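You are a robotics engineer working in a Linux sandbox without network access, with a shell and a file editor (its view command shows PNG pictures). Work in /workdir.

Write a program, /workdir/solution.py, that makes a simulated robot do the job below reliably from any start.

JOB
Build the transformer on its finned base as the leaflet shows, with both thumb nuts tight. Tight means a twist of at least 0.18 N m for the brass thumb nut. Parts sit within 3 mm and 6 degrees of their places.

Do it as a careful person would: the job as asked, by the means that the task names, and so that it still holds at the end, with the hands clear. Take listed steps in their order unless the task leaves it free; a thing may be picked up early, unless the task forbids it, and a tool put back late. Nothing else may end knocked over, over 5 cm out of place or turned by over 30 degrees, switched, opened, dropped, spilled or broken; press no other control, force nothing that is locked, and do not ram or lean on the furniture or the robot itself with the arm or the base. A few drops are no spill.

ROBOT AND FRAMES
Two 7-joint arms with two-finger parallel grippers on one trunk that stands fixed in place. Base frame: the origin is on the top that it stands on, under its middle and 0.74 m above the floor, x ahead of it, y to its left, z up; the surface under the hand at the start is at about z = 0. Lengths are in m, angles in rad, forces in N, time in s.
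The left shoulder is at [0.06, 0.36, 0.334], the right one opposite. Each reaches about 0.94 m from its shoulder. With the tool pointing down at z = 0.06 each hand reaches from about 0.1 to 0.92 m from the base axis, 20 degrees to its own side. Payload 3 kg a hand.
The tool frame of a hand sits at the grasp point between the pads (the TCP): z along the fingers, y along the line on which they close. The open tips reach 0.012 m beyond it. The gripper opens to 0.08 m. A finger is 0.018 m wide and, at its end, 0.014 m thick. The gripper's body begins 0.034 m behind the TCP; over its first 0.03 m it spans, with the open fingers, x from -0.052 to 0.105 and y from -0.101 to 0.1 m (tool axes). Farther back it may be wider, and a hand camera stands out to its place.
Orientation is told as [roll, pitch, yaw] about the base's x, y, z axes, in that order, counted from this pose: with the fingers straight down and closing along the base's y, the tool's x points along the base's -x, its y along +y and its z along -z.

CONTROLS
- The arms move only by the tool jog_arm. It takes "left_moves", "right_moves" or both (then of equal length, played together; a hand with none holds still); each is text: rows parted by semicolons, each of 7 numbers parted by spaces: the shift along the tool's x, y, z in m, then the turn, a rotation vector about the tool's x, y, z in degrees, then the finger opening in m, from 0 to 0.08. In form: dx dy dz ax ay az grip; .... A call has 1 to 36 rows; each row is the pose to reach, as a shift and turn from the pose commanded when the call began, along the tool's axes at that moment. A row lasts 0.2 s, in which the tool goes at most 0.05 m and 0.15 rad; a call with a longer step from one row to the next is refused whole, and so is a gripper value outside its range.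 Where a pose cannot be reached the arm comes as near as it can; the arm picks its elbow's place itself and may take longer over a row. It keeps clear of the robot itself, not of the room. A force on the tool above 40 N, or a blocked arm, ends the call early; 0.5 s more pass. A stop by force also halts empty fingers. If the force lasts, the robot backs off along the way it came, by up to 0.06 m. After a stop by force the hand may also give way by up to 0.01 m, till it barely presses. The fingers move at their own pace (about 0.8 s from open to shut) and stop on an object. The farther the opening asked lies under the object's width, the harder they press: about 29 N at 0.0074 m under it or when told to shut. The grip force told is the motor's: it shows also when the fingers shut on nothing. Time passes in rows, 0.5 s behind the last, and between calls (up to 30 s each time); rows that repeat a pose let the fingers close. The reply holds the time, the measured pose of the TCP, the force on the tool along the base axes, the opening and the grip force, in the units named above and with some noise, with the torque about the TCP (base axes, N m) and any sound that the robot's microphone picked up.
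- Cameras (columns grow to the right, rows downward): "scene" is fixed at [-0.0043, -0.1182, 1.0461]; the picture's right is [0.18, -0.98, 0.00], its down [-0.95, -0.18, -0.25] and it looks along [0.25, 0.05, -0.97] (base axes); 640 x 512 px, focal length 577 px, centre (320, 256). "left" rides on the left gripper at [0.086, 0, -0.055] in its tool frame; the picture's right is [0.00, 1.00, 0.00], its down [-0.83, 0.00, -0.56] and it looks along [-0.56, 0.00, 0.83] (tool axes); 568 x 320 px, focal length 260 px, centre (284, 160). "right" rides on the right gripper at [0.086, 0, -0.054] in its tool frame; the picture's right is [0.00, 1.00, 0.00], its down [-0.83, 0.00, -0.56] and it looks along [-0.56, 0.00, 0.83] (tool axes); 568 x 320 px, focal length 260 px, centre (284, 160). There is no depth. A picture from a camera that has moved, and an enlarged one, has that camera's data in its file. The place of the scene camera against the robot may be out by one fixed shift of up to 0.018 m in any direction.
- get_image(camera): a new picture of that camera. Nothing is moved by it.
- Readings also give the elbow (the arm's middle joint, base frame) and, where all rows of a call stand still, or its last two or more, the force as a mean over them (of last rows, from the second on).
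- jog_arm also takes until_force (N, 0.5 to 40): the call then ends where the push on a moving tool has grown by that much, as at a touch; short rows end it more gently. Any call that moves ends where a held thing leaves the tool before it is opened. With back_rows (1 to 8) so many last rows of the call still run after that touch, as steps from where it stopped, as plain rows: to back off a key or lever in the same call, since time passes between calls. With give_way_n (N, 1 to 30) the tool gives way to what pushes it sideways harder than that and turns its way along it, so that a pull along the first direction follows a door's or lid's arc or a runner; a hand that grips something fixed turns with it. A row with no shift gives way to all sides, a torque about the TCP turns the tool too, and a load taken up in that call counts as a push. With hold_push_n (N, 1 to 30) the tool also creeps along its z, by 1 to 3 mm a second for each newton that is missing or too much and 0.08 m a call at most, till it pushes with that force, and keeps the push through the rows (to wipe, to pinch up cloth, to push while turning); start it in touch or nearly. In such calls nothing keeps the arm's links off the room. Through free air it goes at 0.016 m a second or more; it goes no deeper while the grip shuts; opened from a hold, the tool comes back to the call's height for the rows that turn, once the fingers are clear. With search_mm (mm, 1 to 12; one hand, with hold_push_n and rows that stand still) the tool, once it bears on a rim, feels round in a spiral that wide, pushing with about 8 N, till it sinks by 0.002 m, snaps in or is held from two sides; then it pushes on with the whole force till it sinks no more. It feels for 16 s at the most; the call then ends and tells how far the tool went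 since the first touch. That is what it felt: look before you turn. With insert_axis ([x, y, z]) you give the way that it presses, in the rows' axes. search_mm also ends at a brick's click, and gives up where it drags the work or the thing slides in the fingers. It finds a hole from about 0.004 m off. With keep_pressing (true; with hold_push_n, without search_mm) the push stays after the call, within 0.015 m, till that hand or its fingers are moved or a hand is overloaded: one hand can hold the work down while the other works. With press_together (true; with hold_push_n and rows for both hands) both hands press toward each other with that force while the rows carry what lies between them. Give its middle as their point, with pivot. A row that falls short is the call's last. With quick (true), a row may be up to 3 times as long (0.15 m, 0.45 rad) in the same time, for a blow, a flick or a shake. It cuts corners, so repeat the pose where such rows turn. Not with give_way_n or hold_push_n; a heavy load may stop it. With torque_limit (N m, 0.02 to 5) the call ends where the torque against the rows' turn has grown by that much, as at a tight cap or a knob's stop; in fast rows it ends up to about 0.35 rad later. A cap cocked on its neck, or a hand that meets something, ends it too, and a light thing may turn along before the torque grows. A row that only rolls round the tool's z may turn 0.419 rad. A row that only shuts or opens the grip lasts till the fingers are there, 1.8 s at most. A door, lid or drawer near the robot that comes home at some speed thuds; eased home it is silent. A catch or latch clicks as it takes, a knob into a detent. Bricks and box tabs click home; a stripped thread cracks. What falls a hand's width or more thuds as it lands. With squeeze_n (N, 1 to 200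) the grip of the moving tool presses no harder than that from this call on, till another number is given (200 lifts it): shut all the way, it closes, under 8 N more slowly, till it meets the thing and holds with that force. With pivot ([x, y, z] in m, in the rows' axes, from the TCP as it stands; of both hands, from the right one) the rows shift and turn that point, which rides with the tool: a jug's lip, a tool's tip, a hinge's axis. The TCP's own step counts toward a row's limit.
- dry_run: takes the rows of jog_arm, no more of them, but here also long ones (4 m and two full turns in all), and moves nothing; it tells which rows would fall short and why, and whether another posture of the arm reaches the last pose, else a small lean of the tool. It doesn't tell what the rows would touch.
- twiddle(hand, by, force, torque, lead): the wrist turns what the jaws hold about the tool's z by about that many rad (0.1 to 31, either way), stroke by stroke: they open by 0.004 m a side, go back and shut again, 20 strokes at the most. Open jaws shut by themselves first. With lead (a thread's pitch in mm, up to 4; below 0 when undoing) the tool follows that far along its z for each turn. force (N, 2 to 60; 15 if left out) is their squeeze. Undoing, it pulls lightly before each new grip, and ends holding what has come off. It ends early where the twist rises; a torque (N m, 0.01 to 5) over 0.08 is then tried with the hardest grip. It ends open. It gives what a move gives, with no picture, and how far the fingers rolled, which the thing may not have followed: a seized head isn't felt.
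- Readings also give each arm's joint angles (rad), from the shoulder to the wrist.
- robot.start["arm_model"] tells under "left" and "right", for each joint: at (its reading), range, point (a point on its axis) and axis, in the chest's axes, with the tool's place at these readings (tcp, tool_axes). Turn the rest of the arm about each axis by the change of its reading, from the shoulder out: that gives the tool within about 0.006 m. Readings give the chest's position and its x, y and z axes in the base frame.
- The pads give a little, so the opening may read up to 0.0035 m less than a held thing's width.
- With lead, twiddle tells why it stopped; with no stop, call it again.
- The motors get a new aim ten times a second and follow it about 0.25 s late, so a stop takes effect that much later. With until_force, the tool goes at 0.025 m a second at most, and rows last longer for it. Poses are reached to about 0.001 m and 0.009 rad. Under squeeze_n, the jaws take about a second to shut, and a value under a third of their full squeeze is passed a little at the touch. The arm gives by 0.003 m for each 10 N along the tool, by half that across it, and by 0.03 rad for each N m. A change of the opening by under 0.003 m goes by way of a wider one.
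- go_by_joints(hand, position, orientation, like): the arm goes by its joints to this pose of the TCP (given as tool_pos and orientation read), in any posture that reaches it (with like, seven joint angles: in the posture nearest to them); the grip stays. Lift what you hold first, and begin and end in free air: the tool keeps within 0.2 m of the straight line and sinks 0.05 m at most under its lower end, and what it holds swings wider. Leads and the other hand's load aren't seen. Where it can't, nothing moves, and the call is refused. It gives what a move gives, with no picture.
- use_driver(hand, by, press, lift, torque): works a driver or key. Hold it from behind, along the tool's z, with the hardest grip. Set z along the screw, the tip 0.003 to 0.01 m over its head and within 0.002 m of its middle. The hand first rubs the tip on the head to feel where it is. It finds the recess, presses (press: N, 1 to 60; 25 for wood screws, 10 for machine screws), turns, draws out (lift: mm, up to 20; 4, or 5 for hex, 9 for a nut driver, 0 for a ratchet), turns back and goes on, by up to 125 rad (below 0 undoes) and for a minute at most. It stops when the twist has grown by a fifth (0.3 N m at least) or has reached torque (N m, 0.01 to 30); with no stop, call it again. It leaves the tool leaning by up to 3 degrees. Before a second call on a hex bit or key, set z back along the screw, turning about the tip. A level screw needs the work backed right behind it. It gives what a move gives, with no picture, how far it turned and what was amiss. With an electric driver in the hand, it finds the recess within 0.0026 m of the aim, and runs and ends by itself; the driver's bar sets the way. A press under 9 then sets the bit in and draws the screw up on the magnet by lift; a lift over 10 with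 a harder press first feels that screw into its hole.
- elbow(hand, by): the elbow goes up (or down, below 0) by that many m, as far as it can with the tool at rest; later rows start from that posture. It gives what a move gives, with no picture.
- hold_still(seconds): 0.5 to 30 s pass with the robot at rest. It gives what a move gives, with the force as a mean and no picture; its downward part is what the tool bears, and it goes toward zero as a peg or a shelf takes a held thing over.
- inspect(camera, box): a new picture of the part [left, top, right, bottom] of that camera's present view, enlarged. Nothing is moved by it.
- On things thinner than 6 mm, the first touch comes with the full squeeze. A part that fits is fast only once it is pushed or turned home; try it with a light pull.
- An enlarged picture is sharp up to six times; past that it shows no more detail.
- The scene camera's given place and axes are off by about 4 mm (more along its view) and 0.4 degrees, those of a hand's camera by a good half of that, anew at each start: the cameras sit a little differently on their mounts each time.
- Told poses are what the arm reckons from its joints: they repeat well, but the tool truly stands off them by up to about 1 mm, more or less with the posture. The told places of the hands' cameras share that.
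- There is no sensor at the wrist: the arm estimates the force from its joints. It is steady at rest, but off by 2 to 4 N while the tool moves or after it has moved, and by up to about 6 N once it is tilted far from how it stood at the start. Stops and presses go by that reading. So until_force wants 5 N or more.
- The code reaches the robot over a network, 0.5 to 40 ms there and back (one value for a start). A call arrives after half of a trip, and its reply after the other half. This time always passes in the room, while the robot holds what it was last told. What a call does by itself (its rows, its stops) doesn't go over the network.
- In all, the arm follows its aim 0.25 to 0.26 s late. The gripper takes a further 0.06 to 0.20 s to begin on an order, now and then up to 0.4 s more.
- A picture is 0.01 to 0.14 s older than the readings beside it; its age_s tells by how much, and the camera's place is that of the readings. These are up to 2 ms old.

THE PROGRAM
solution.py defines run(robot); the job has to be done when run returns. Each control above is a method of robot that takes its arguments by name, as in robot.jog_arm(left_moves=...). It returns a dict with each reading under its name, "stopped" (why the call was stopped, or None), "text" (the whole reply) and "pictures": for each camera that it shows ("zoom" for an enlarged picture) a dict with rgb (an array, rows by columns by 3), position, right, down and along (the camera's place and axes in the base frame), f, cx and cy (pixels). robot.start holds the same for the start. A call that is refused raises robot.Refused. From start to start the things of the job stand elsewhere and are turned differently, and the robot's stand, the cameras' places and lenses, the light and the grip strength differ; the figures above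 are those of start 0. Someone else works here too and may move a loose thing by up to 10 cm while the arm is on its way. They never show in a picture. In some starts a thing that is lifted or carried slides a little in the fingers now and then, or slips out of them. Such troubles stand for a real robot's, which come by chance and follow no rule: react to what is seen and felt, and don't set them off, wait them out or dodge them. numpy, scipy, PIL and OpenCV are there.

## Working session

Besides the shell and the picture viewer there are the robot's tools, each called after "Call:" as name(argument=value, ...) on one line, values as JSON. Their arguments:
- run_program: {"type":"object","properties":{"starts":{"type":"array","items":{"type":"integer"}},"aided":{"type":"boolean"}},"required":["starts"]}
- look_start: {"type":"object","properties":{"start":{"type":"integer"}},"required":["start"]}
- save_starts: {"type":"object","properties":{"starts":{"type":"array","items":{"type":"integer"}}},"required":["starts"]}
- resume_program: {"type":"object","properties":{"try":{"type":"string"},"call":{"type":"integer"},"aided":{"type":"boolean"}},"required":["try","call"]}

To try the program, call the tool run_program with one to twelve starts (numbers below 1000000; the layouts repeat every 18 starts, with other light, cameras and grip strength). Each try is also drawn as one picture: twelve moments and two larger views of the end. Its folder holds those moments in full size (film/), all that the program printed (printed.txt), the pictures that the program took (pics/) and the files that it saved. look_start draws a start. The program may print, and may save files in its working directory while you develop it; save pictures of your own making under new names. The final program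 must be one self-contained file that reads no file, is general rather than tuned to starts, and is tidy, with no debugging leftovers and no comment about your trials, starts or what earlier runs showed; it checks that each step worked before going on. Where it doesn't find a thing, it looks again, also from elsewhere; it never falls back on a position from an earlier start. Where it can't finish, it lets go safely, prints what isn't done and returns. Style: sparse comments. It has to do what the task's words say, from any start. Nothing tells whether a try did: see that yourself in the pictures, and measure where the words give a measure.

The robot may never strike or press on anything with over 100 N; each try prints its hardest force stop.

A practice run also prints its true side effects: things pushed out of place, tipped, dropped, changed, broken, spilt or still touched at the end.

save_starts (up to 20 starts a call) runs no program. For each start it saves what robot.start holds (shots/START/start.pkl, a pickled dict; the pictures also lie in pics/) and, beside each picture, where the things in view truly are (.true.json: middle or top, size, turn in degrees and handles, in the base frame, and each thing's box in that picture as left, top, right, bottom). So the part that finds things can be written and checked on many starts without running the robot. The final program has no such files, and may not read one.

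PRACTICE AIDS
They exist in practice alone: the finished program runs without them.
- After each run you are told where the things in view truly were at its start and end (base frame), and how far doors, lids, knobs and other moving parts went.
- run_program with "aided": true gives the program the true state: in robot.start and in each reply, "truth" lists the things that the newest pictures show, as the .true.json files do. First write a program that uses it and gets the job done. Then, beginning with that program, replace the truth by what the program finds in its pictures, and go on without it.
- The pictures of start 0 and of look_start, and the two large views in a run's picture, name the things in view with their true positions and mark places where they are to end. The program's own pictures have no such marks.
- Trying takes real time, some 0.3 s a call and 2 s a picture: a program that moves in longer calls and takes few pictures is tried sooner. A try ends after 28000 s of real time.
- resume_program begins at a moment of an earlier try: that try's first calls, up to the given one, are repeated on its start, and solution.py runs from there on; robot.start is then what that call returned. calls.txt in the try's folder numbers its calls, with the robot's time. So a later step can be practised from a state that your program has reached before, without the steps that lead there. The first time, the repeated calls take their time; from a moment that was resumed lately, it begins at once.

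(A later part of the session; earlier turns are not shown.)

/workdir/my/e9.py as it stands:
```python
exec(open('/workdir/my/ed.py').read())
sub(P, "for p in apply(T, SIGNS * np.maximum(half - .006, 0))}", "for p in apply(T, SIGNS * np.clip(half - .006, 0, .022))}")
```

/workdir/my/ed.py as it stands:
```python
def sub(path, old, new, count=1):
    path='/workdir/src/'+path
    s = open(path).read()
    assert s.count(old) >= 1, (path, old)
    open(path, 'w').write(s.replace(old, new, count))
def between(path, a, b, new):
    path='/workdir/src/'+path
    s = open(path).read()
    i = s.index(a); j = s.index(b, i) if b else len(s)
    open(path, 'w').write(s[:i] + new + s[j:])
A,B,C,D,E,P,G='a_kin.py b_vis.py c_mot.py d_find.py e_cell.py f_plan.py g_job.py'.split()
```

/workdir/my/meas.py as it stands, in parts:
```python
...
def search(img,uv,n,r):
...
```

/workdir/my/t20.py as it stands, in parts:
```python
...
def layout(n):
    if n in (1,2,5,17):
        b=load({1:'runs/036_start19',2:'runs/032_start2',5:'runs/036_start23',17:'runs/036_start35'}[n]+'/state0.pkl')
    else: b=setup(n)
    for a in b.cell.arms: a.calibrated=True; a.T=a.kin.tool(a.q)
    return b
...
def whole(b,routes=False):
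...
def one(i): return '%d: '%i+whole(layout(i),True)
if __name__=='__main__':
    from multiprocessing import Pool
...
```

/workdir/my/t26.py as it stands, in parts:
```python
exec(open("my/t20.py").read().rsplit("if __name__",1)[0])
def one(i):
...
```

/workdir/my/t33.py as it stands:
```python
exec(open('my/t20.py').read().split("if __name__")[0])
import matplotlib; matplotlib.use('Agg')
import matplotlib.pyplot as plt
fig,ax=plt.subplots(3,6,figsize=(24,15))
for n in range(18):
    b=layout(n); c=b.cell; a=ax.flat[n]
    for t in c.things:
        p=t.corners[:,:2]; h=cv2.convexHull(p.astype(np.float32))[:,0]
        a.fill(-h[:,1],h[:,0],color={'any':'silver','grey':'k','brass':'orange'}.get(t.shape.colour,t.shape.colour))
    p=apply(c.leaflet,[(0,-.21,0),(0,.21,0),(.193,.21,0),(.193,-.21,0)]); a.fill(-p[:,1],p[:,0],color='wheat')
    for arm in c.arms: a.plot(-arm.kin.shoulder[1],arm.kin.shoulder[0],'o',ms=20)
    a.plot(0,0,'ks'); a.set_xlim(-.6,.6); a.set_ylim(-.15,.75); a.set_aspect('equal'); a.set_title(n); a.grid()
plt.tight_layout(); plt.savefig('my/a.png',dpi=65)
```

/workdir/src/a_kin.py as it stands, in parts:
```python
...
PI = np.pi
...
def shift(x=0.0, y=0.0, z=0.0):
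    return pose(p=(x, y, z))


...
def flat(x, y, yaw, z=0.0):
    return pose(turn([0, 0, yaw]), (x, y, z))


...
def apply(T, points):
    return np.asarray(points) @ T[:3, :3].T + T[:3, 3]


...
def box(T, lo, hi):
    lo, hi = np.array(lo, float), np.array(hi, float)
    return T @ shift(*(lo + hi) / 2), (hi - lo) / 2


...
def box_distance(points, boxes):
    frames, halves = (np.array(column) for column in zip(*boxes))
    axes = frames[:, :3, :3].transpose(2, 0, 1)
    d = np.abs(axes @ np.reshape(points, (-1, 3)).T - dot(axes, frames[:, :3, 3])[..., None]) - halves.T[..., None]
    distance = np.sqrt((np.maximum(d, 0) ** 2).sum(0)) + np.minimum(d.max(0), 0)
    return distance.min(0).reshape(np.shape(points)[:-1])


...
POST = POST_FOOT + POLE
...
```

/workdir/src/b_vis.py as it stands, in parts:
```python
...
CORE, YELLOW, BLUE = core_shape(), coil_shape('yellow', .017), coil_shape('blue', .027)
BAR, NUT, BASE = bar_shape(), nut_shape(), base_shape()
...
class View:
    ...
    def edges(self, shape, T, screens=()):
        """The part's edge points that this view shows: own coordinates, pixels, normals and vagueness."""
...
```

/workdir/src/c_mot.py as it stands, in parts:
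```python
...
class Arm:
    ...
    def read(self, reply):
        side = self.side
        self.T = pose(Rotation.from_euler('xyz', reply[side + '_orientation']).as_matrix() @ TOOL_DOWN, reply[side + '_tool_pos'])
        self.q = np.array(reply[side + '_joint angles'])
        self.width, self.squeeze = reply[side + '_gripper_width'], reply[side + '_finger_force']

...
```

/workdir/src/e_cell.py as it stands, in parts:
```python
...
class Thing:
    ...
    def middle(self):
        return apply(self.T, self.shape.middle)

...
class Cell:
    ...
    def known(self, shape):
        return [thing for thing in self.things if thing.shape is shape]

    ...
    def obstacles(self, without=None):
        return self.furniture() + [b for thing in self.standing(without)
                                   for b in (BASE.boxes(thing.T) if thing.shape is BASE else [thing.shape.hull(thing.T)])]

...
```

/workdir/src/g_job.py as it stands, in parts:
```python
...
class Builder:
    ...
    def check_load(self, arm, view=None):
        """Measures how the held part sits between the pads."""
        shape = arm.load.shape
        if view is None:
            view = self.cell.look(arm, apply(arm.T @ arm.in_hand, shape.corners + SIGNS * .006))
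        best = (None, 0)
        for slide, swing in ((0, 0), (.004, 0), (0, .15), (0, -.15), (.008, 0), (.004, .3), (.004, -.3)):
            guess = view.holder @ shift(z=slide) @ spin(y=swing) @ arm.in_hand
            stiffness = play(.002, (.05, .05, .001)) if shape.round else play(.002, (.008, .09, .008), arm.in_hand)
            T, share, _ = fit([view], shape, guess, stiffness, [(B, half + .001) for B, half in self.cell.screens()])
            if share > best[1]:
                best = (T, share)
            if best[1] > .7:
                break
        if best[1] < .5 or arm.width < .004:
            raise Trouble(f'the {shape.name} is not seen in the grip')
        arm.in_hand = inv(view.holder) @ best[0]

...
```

```bash
cd /workdir; sed -i '1s/.*/exec(open("my\/t20.py").read().split("\\nif __name__")[0])/' my/t33.py; OMP_NUM_THREADS=1 python3 my/t33.py
```

```text
Traceback (most recent call last):
  File "/workdir/my/t33.py", line 2, in <module>
    import matplotlib; matplotlib.use('Agg')
    ^^^^^^^^^^^^^^^^^
ModuleNotFoundError: No module named 'matplotlib'
```

View /workdir/my/a.png

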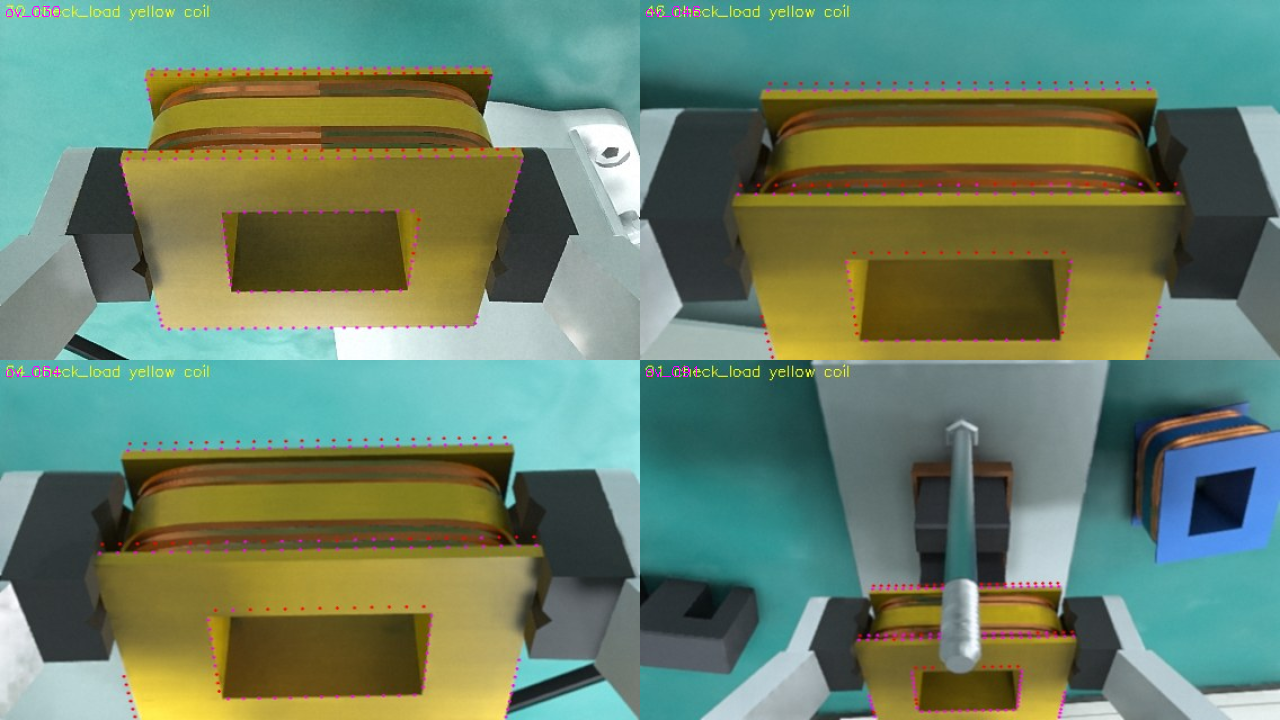

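```bash
cd /workdir; cat > my/t33.py <<'EOF'
exec(open("my/t20.py").read().split("\nif __name__")[0])
COL={'any':(190,190,190),'grey':(0,0,0),'brass':(0,140,255),'yellow':(0,230,230),'blue':(255,0,0),'red':(0,0,255)}
def picture(b,title):
    c=b.cell; im=np.full((290,380,3),255,np.uint8)
    def px(p): p=np.array(p)[...,:2]; return np.round(np.stack([190-p[...,1]*330,245-p[...,0]*330],-1)).astype(np.int32)
    cv2.fillConvexPoly(im,px(apply(c.leaflet,[(0,-.21,0),(0,.21,0),(.193,.21,0),(.193,-.21,0)])),(180,220,240))
    for arm in c.arms: cv2.circle(im,px(arm.kin.shoulder).tolist(),26,(120,120,120),1)
    cv2.circle(im,px((0,0)).tolist(),17,(120,120,120),1)
    for t in c.things: cv2.fillConvexPoly(im,cv2.convexHull(px(t.corners)),COL[t.shape.colour])
    cv2.putText(im,str(title),(5,20),0,.6,(0,0,0)); cv2.rectangle(im,(0,0),(379,289),(0,0,0)); return im
def sheet(ims,cols=5):
    ims=ims+[ims[0]*0]*(-len(ims)%cols)
    cv2.imwrite('my/a.png',np.vstack([np.hstack(ims[i:i+cols]) for i in range(0,len(ims),cols)]))
if __name__=='__main__':
    sheet([picture(layout(n),n) for n in range(18)])
EOF
OMP_NUM_THREADS=1 python3 my/t33.py
```

```text
(no output)
```

View /workdir/my/a.png

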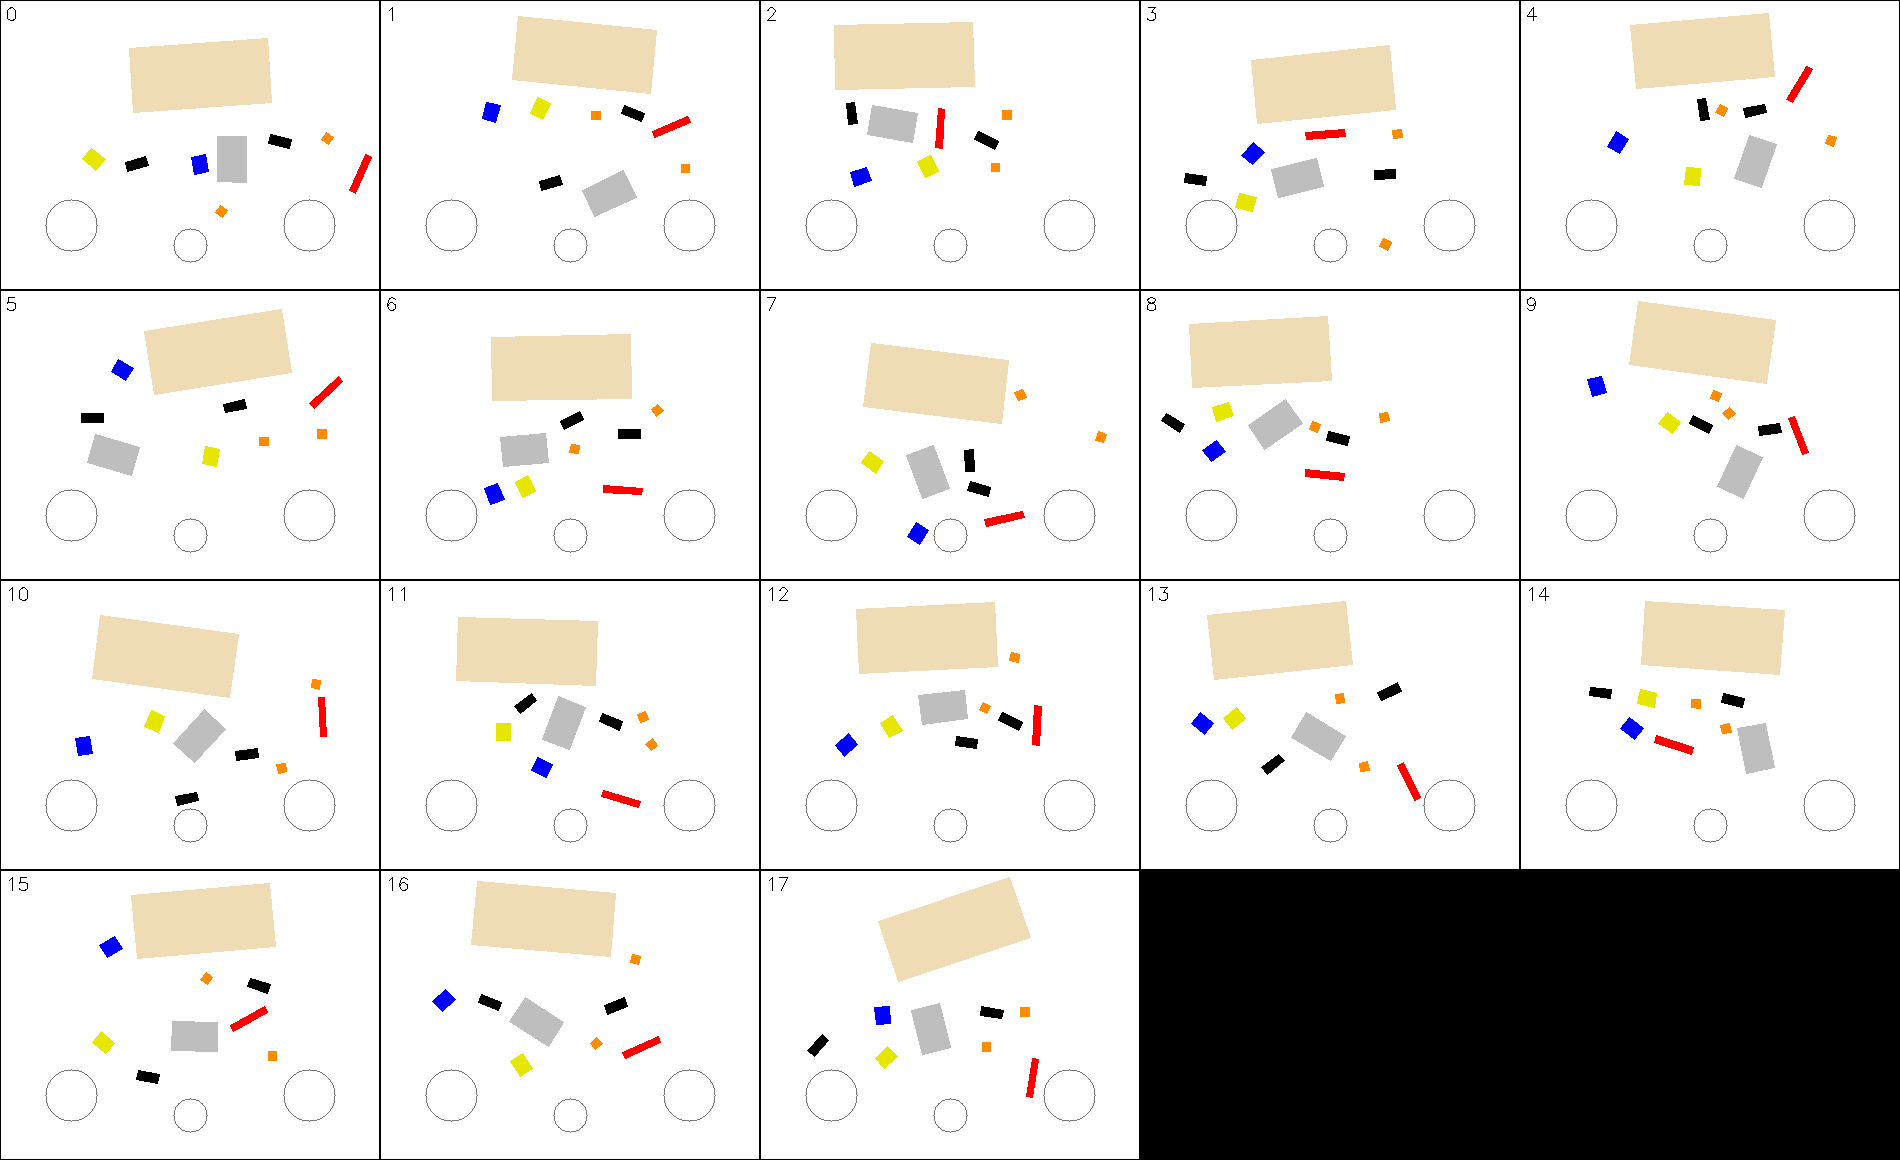

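```bash
cd /workdir; python3 - <<'EOF'
exec(open('/workdir/my/ed.py').read())
sub(G,"((0, 0), (.004, 0), (0, .15), (0, -.15), (.008, 0), (.004, .3), (.004, -.3))","((0, 0), (-.003, 0), (.004, 0), (0, .15), (0, -.15), (.008, 0), (.004, .3), (.004, -.3))")
sub(G,"            if best[1] > .7:","            if best[1] > .8:")
EOF
cat > my/t34.py <<'EOF'
exec(open("my/t33.py").read().split("\nif __name__")[0])
L=[layout(n) for n in range(18)]
def rand(seed):
    r=np.random.default_rng(seed); b=layout(int(r.integers(18))); c=b.cell; c.things=[]
    c.leaflet=L[r.integers(17)].cell.leaflet@flat(*r.normal(0,[.015,.03,.04]))
    feet=[box(shift(*a.kin.shoulder[:2]),(-.15,-.085,0),(.055,.085,.3)) for a in c.arms]
    for shape,k in ((BASE,0),(CORE,0),(YELLOW,0),(BLUE,0),(CORE,1),(BAR,0),(NUT,0),(NUT,1)):
        for _ in range(1000):
            o=sorted(L[r.integers(18)].cell.known(shape),key=lambda t:-t.middle[1])
            if len(o)<=k: continue
            x,y=o[k].middle[:2]+r.normal(0,.035,2)
            t=Thing(shape,flat(x,y,r.uniform(0,2*PI)))
            p=apply(t.T,np.vstack([shape.points,shape.edges[::3,:3]]))*[1,1,0]+[0,0,.002]
            if box_distance(p,c.obstacles()).min()>.028 and box_distance(p,POST+feet).min()>.012 and -.02<x<.55: break
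        c.things.append(t)
    return b
def one(i):
    try: s=whole(rand(i),True)
    except Exception as e: s='CRASH %r'%e
    return '%d: '%i+s
if __name__=='__main__':
    from multiprocessing import Pool
    a=[int(a) for a in sys.argv[1:]]
    with Pool(2) as p:
        for o in p.imap(one,range(*a) if len(a)==2 else a): print(o,flush=True)
EOF
OMP_NUM_THREADS=1 timeout 560 python3 my/t34.py 0 200 > my/t34.txt; wc -l my/t34.txt; grep -c drag my/t34.txt; grep "FAIL\|CRASH" my/t34.txt | cut -c1-400
```

```text
54 my/t34.txt
5
9: l3.3/2/2 | r1.2/2([150 221 16|0 -14 84] -> [290 238 16|0 -14 129])r3.5/1/2 | r3.5/1/1 | l1.6/3([366 -139 22|0 -26 102] -> [201 -106 33|-0 64 -78])l1.8/1(turn)l3.5/1/3 | l3.5/1/1 | l3.5/2/1 | FAIL(second nut: no way to take hold of it) 54s
```

```bash
cd /workdir; (OMP_NUM_THREADS=1 timeout 3000 python3 my/t34.py 54 300 > my/t34b.txt 2>&1 &) ; grep "drag\|!" my/t34.txt | cut -c1-420; cat > my/t35.py <<'EOF'
exec(open("my/t34.py").read().split("\nif __name__")[0])
sheet([picture(rand(int(n)),n) for n in sys.argv[1:]],4)
EOF
OMP_NUM_THREADS=1 python3 my/t35.py $(grep "drag\|FAIL" my/t34.txt | cut -d: -f1)
```

```text
4: r3.3/1/1 | r3.5/1/1 | l1.4!0.15/3(drag [200 348 45|-0 46 -0] by [ 0.07 -0.03])r2.6/2/2 | r1.5/3([200 78 22|0 -14 84] -> [399 -6 21|0 56 -96])r1.5/2([400 -0 17|0 -26 -96] -> [400 -4 19|0 53 -96])r3.5/1/1 | l3.2/2/2 | l3.3/1/1 | l3.5/1/1 39s
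13: r3.3/2/1 | r3.5/2/1 | l2.0/2([461 326 17|0 0 -71] -> [244 -2 17|0 0 -26])r3.3/3/2 | l1.5/1([333 503 22|0 -26 -156] -> [243 -6 18|0 53 -66])r1.1/2([240 -0 17|0 -14 -66] -> [241 -3 21|0 56 -66])r3.5/1/2 | l1.7!0.15/3(drag [16 -168 25|0 0 -120] by [0.12 0.05])l1.8/1([182 -130 14|0 0 -20] -> [240 -0 14|0 0 -20])r3.3/3/2 | r3.4/2/2 | r1.7/1([333 -432 17|0 17 -26] -> [320 -0 17|0 17 -26])r3.5/1/2 26s
19: r3.3/4/1 | r3.5/1/1 | r3.3/2/2 | l1.6/2([266 -209 22|0 -26 -47] -> [240 -56 33|0 64 -92])l1.8/2([240 -50 55|0 -14 -92] -> [239 -22 29|0 61 -92])r3.3/4/1 | r1.8!0.15/2(drag [440 -227 27|0 -14 120] by [-0.06 -0.06])r3.5/2/3 | r2.6/2~0.06/4 | r1.6/3([308 -458 17|-0 -26 112] -> [440 -300 17|-0 -26 112])r3.5/1/2 21s
33: l3.1/2/2 | r1.9/2([275 253 14|0 0 7] -> [280 50 14|0 0 142])l3.3/2/1 | r1.9/3([184 250 17|0 -14 116] -> [278 54 17|0 -14 -64])l3.1/3/2 | l1.5/1([150 20 22|0 -14 177] -> [440 454 24|-0 58 87])l1.4/3([440 450 17|0 -26 87] -> [440 404 19|-0 53 87])l3.5/4/6 | l0.1!0.15/1([30 -202 16|0 -14 -91] -> [439 402 16|0 -14 -91])l3.5/4/2 | l3.5/1/1 | r1.2/2([372 -183 17|0 -26 51] -> [200 50 17|0 -26 -84])r3.4/3/1 36s
37: r3.3/3/3 | r0.5!0.15/1([170 241 14|0 0 123] -> [280 300 14|0 0 123])r3.5/1/1 | r3.5/2/1 | r1.5/1([374 347 22|0 -14 35] -> [283 -54 24|0 58 -55])r1.5/2([280 -50 17|-0 -26 -55] -> [282 -53 19|-0 53 -55])r3.5/1/2 | r1.4/3([517 -258 17|0 17 125] -> [277 -46 17|0 17 125])r3.3/2/2 | l1.8/2([207 -180 15|0 0 79] -> [320 -0 15|0 0 79])r3.3/2/1 | l1.6/2([219 -238 14|0 0 -162] -> [325 2 14|0 0 -162])r3.3/2/1 30s
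41: l2.0/2([193 -179 22|0 0 82] -> [280 -50 22|0 0 82])r3.3/2/1 | r3.5/1/1 | r2.1/1([299 401 17|0 -14 154] -> [280 -50 17|0 -14 154])r3.5/2/1 | r0.5!0.15/2([71 105 22|0 -14 -96] -> [324 -55 54|0 76 -51])r1.7/1(turn)r3.5/2/1 | l1.5/1([114 -196 16|0 -14 -85] -> [280 -50 16|0 -14 -40])r3.3/2/1 | r3.3/2/2 | l1.8/2([336 -259 14|0 0 -130] -> [360 -0 14|0 0 -130])r3.3/1/2 16s
44: l3.3/2/1 | r1.9/2([228 209 14|0 0 144] -> [360 150 14|0 0 -171])l3.3/2/1 | r1.2!0.15/4(drag [-21 124 45|0 32 30] by [0.13 0.  ])r2.2/2([114 108 17|0 0 -104] -> [360 150 17|0 0 -14])l3.3/2/1 | l1.7/1([323 5 22|0 -26 168] -> [401 -144 18|0 53 78])l1.5/1([400 -150 17|0 -26 78] -> [401 -146 19|0 53 78])l3.5/1/1 | l1.6/1([350 -430 17|-0 17 105] -> [440 -200 17|-0 17 105])l3.5/2/1 | l3.5/1/1 | l3.5/1/1 32s
45: l3.3/2/1 | r1.2/2([173 251 16|0 -14 107] -> [215 154 16|0 -14 -163])r3.5/1/1 | r3.5/2/1 | r1.7/1([378 326 22|0 -26 167] -> [315 247 33|0 64 -148])r1.8/1([320 250 55|0 -26 -148] -> [332 231 24|0 56 -58])r3.5/1/2 | l1.8!0.15/2(drag [29 -195 27|0 -14 -120] by [0.12 0.05])l3.3/1/1 | l3.5/1/1 | l3.5/1/1 29s
```

View /workdir/my/a.png

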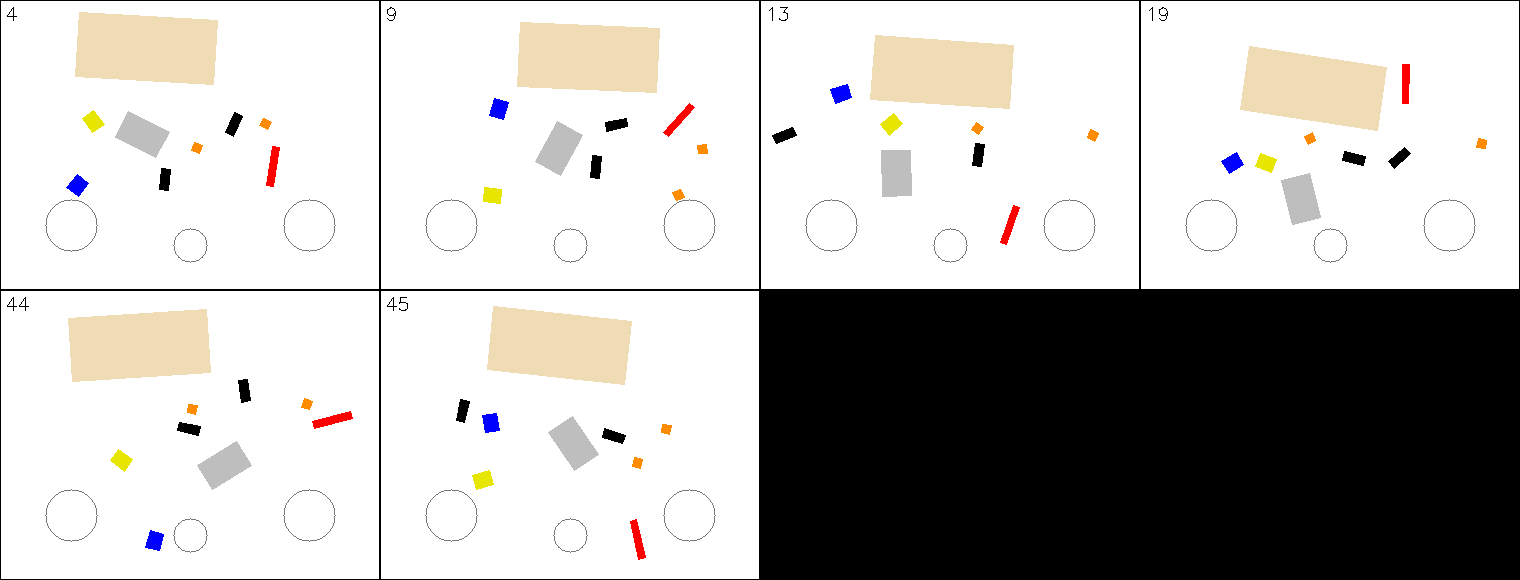

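```bash
cd /workdir; python3 - <<'EOF'
import glob,re
for f in sorted(glob.glob('runs/0[34]*/dev.txt')):
    L=open(f).read().split('\n')
    for i,l in enumerate(L):
        if '<< plan' in l: plan=l
        if '>> plan' in l: name=l.split('plan')[1]
        if '>> drag' in l:
            F=[re.search(r'F (\[.*?\])',x).group(1) for x in L[i+1:i+4] if ' F [' in x]
            rec=[x.split('] ',1)[1].strip() for x in L[i:i+16] if 'recognise' in x or '!!' in x][:3]
            print(f.split('/')[1],name,re.findall(r"\[[^\]]*\]",plan)[1:4],F,'\n     ',rec)
EOF
```

```text
038_start21  yellow coil ['[131.0 256.8 0.0|-0.0 0.0 167.1]', '[142.0 239.8 33.9|0.0 -14.3 90.0]', '[-0.07, -0.07,  0.  ]'] ['[0.  0.3 0.7]', '[ 1.  -0.5  1.3]', '[ 0.4 -1.6  0.3]'] 
      ['recognise#46 yellow coil [ 60. 186.   9.] None', 'recognise#48 yellow coil [125. 236.  17.] None', '!! drag the yellow coil is not where it was']
038_start21  yellow coil ['[131.3 256.1 0.0|-0.0 0.0 167.1]', '[137.0 235.9 33.9|0.0 -14.3 150.0]', '[0.1, 0.1, 0. ]'] ['[-1.1 -0.6  4.1]', '[-1.4 -4.6  5.9]', '[-0.7 -1.2  0.4]'] 
      ['recognise#53 yellow coil [136. 259.   9.] [134.8 258.7 -0.3|-0.1 0.1 167.7]', '!! reach_for the right arm was stopped: stopped (right hand): the force on the tool passed its limit at 40 N (the readings are from after the stop); the commanded pose is now the measured one']
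038_start21  yellow coil ['[135.6 259.1 0.0|0.0 -0.0 167.7]', '[147.0 241.8 33.9|-0.0 -14.3 90.0]', '[-0.  , -0.04,  0.  ]'] ['[-0.9 -2.2  0.6]', '[-2.4  0.8  0. ]', '[-2.3 -1.4 -1.2]'] 
      ['recognise#65 yellow coil [135. 219.   9.] None', 'recognise#67 yellow coil [138. 241.  17.] [135.5 258.2 0.2|-0.1 -0.0 167.2]', '!! drag the yellow coil is not where it was']
038_start28  upper core ['[82.8 11.5 0.0|-0.0 -0.0 102.2]', '[91.0 18.2 50.3|-0.0 45.8 30.0]', '[0.04, 0.09, 0.  ]'] ['[-0.7 -0.1  1.9]', '[ 0.7 -1.4  1.8]', '[ 0.  -0.6  1.3]'] 
      ['recognise#84 core [120. 104.  16.] None', 'recognise#86 core [87. 18. 30.] [81.5 11.2 -0.2|0.1 0.1 102.2]', '!! drag the core is not where it was']
038_start28  upper core ['[81.5 11.3 0.0|0.0 0.0 102.2]', '[85.0 41.2 50.3|-0.0 45.8 30.0]', '[0.04, 0.09, 0.  ]'] ['[0.8 0.3 2.8]', '[ 0.4 -2.   0.7]', '[ 0.7 -0.5  0.2]'] 
      ['recognise#90 core [119. 103.  16.] None', 'recognise#92 core [86. 20. 30.] [81.2 11.1 -0.3|0.1 0.2 102.2]', '!! drag the core is not where it was']
038_start28  upper core ['[81.3 11.2 0.0|-0.0 -0.0 102.2]', '[85.3 40.0 50.3|0.0 45.8 0.0]', '[0.04, 0.09, 0.  ]'] ['[-1.9 -2.  -0.1]', '[-0.5 -2.1 -0.2]', '[-1.6 -2.4 -1.1]'] 
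      ['recognise#96 core [120. 105.  16.] None', 'recognise#98 core [87. 18. 30.] [82.1 11.2 0.0|0.1 0.2 102.3]', '!! drag the core is not where it was']
038_start28  upper core ['[82.2 11.3 0.0|0.0 0.0 102.3]', '[71.0 38.2 50.3|-0.0 45.8 30.0]', '[0.04, 0.09, 0.  ]'] ['[0.4 0.  2.2]', '[-1.1 -0.1  0.6]', '[-0.5 -0.5  1. ]'] 
      ['recognise#102 core [120. 105.  16.] None', 'recognise#104 core [85. 20. 30.] [81.5 11.6 -0.0|0.1 0.2 101.8]', '!! drag the core is not where it was']
038_start28  upper core ['[81.5 11.7 0.0|-0.0 -0.0 101.8]', '[85.3 40.0 50.3|-0.0 45.8 -0.0]', '[0.04, 0.09, 0.  ]'] ['[-0.1  0.4  2.7]', '[ 1.1 -0.9  0.5]', '[-0.2 -0.5  0.8]'] 
      ['recognise#108 core [119. 104.  16.] None', 'recognise#110 core [87. 18. 30.] [81.5 11.8 -0.1|0.1 0.2 101.8]', '!! drag the core is not where it was']
038_start28  upper core ['[81.5 11.8 0.0|0.0 0.0 101.8]', '[82.3 38.8 50.4|0.0 31.5 60.0]', '[0.07, 0.07, 0.  ]'] ['[ 0.7 -0.1  2.2]', '[ 0.3 -0.3  1. ]', '[-0.3 -0.3 -0.1]'] 
      ['recognise#114 core [152.  83.  16.] None', 'recognise#116 core [86. 38. 30.] None', '!! drag the core is not where it was']
038_start28  upper core ['[81.6 12.4 0.0|0.0 -0.0 101.8]', '[84.2 43.0 50.3|0.0 45.8 60.0]', '[0.07, 0.07, 0.  ]'] ['[ 0.  -1.   2.2]', '[-0.2  0.7  1.7]', '[ 0.1 -1.6  0. ]'] 
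      ['recognise#122 core [153.  82.  16.] None', 'recognise#124 core [89. 25. 30.] [81.3 11.9 -0.1|0.1 0.2 101.7]', '!! drag the core is not where it was']
038_start28  upper core ['[81.3 12.0 0.0|-0.0 -0.0 101.7]', '[82.3 38.8 50.4|0.0 31.5 60.0]', '[0.07, 0.07, 0.  ]'] ['[ 0.  -0.8  0.3]', '[-0.8 -2.  -0.7]', '[-0.2 -1.2 -1.7]'] 
      ['recognise#128 core [153.  83.  16.] None', 'recognise#130 core [87. 37. 30.] None', '!! drag the core is not where it was']
038_start28  upper core ['[81.4 11.8 0.0|-0.0 -0.0 101.8]', '[96.0 -15.2 50.3|0.0 45.8 -30.0]', '[ 0.05, -0.13,  0.  ]'] ['[ 0.3 -1.9  0.1]', '[ 0.1 -1.5 -0.7]', '[ 0.3 -1.5 -2.4]'] 
      ['recognise#140 core [ 136. -117.   16.] None', 'recognise#142 core [93. -9. 30.] [82.5 12.9 0.1|0.1 -0.1 101.8]', '!! drag the core is not where it was']
041_start46  upper core ['[81.3 11.9 0.0|-0.0 0.0 102.1]', '[85.0 41.2 50.3|0.0 45.8 30.0]', '[0.09, 0.09, 0.  ]'] ['[0.4 1.  0.4]', '[0.  1.3 7.1]', '[0.7 0.2 0.2]'] 
      ['recognise#83 core [173. 103.  16.] None', 'recognise#85 core [95. 31. 30.] [80.7 11.6 0.5|0.1 0.0 102.0]', '!! drag the core is not where it was']
041_start46  upper core ['[80.7 11.6 0.0|-0.0 -0.0 102.0]', '[83.2 42.0 50.3|0.0 45.8 60.0]', '[0.07, 0.03, 0.  ]'] ['[-0.3 -0.1  2.2]', '[ 0.  -0.3  8.9]', '[-1.4 -0.7  0.2]'] 
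      ['recognise#89 core [155.  41.  16.] None', 'recognise#91 core [88. 17. 30.] [80.6 11.3 -0.8|0.1 0.1 102.1]', '!! drag the core is not where it was']
041_start46  upper core ['[80.6 11.3 0.0|0.0 0.0 102.1]', '[81.3 38.8 50.4|0.0 31.5 60.0]', '[0.07, 0.03, 0.  ]'] ['[ 1.   1.2 -0.4]', '[ 1.  -0.7  8.6]', '[-0.8  0.4  0. ]'] 
      ['recognise#95 core [155.  41.  16.] None', 'recognise#97 core [113.  25.  30.] [97.3 18.0 12.8|90.0 0.1 113.4]', '!! drag the core is not where it was']
041_start57  yellow coil ['[130.0 256.0 0.0|-0.0 0.0 167.2]', '[136.0 235.9 33.9|0.0 -14.3 150.0]', '[0.07, 0.03, 0.  ]'] ['[0.9 0.3 0.8]', '[ 0.2 -1.8  6.1]', '[-0.5  0.8  8.6]'] 
      ['recognise#43 yellow coil [205. 288.   9.] [202.9 286.4 1.3|-0.1 -0.0 169.2]', 'recognise#45 yellow coil [203. 286.   9.] [203.2 286.5 1.6|-0.0 0.0 169.3]']
041_start57  clamp bar ['[335.2 15.6 0.0|-0.0 -0.0 94.7]', '[335.0 63.0 25.0|0.0 0.0 30.0]', '[-0.03, -0.03,  0.  ]'] ['[0.8 1.1 0.4]', '[-0.4 -0.6  5.7]', '[2.8 4.8 8.8]'] 
      ['recognise#95 clamp bar [309. -11.   5.] [308.0 -11.3 1.5|-0.1 0.0 94.8]', 'recognise#97 clamp bar [308. -11.   5.] [308.6 -11.7 0.4|0.0 -0.1 94.7]']
041_start61  blue coil ['[12.4 108.7 0.0|0.0 -0.0 56.2]', '[26.8 116.3 44.9|0.0 31.5 30.0]', '[0.12, 0.05, 0.  ]'] ['[ 0.5 -2.3  0.8]', '[-0.6 -3.5  6.6]', '[-1.3 -1.5  0.8]'] 
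      ['recognise#89 blue coil [ 70. 133.  14.] [53.8 116.0 -0.1|-0.0 -0.0 61.6]', 'recognise#90 blue coil [ 54. 116.  14.] [53.4 115.7 -0.1|-0.0 0.0 61.5]']
041_start71  clamp bar ['[110.6 -250.1 0.0|-0.0 0.0 171.1]', '[160.0 -251.8 27.8|-0.0 45.8 30.0]', '[0.  , 0.13, 0.  ]'] ['[ 0.5 -0.5  1.2]', '[ 0.1 -0.3  8.9]', '[ 1.4 -7.  12.2]'] 
      ['recognise#82 clamp bar [ 115. -121.    5.] [114.6 -131.0 -0.2|0.0 -0.1 172.9]', 'recognise#84 clamp bar [ 115. -128.    5.] [115.3 -131.0 0.3|-0.0 -0.1 173.1]']
044_start40  yellow coil ['[87.3 34.7 0.0|-0.0 0.0 96.0]', '[92.6 51.0 34.9|-0.0 31.5 0.0]', '[0.13, 0.  , 0.  ]'] ['[-0.2  0.8  1.5]', '[-1.1  1.9  8.7]', '[2.  1.4 1.6]'] 
      ['recognise#36 yellow coil [205.  35.   9.] [205.6 35.3 0.7|0.0 -0.0 93.4]', 'recognise#38 yellow coil [206.  35.   9.] [206.1 35.5 0.8|-0.0 -0.0 93.6]']
044_start64  upper core ['[78.8 11.3 0.0|0.0 0.0 102.1]', '[87.0 18.2 50.3|-0.0 45.8 30.0]', '[0.03, 0.07, 0.  ]'] ['[2.5 1.7 0. ]', '[2.7 1.9 8.7]', '[ 3.1  1.3 -0.5]'] 
      ['recognise#84 core [113.  85.  16.] None', 'recognise#86 core [90. 26. 30.] [85.7 21.3 0.3|0.1 0.1 105.6]', '!! drag the core is not where it was']
044_start64  upper core ['[85.7 21.3 0.0|-0.0 -0.0 105.6]', '[72.2 48.0 50.3|0.0 45.8 60.0]', '[0.07, 0.03, 0.  ]'] ['[3.3 0.3 0.4]', '[3.1 0.5 7.4]', '[ 4.1 -2.1  6.6]'] 
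      ['recognise#90 core [105.  30.  16.] [86.3 22.2 -0.2|0.1 0.1 106.1]', 'recognise#91 core [86. 22. 16.] [86.4 21.9 0.6|0.1 0.0 106.1]']
044_start64  upper core ['[86.3 22.2 0.0|0.0 0.0 106.1]', '[73.0 48.2 50.3|0.0 45.8 30.0]', '[ 0.03, -0.03,  0.  ]'] ['[ 2.2  2.8 -0.4]', '[1.5 2.2 5.8]', '[-0.8  4.7 14.3]'] 
      ['recognise#94 core [114.  -4.  16.] [107.7 0.8 0.5|0.0 0.0 106.4]', 'recognise#97 core [108.   1.  16.] [107.7 1.4 -0.0|0.0 -0.0 106.3]']
044_start79  blue coil ['[4.4 98.9 0.0|-0.0 -0.0 57.1]', '[-5.2 122.3 44.9|0.0 31.5 30.0]', '[0.04, 0.  , 0.  ]'] ['[-1.3 -0.7  0.2]', '[-0.5 -1.9  7.3]', '[-5.8 -0.6 11.4]'] 
      ['recognise#48 blue coil [ 44. 101.  14.] [42.9 99.3 -0.3|-0.2 -0.0 54.8]', 'recognise#50 blue coil [43. 99. 14.] [43.1 99.1 -0.6|0.0 -0.1 54.6]']
045_start100  upper core ['[80.7 11.4 0.0|-0.0 -0.0 101.9]', '[89.0 18.2 50.3|0.0 45.8 30.0]', '[0.03, 0.07, 0.  ]'] ['[-1.7 -1.9  2.3]', '[-1.5 -1.5  9.5]', '[-1.1 -2.1  2.6]'] 
      ['recognise#84 core [111.  85.  16.] None', 'recognise#86 core [86. 16. 30.] [80.9 11.1 0.8|0.1 0.2 106.5]', '!! drag the core is not where it was']
045_start100  upper core ['[80.9 11.2 0.0|0.0 0.0 106.5]', '[79.3 38.8 50.4|0.0 31.5 60.0]', '[0.09, 0.09, 0.  ]'] ['[-0.3  0.3  0.9]', '[-0.2 -1.9  8.5]', '[-0.5 -1.3  1.5]'] 
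      ['recognise#90 core [173. 102.  16.] None', '!! drag the core is not where it was', 'recognise#92 core [91.  9. 30.] [84.5 16.3 -1.1|0.1 0.0 114.2]']
045_start100  upper core ['[84.5 16.3 0.0|0.0 0.0 114.2]', '[101.6 -6.0 50.4|-0.0 31.5 -0.0]', '[0.03, 0.07, 0.  ]'] ['[-0.9 -0.9  1.3]', '[-2.5 -2.6  8.6]', '[-2.3 -1.3  0.5]'] 
      ['recognise#96 core [114.  90.  16.] None', 'recognise#98 core [83. 43. 30.] [80.6 41.1 0.2|0.1 0.0 121.9]', '!! drag the core is not where it was']
045_start107  clamp bar ['[119.4 -250.7 0.0|0.0 -0.0 171.3]', '[166.2 -260.0 27.8|-0.0 45.8 60.0]', '[0.  , 0.13, 0.  ]'] ['[2.1 0.7 1.4]', '[ 0.3  0.4 10.7]', '[ 1.  -0.9  1.7]'] 
      ['recognise#105 clamp bar [ 116. -129.    5.] [116.6 -124.6 0.3|-0.0 -0.1 171.9]', 'recognise#107 clamp bar [ 117. -125.    5.] [116.8 -124.9 0.0|-0.0 -0.1 172.1]']
```

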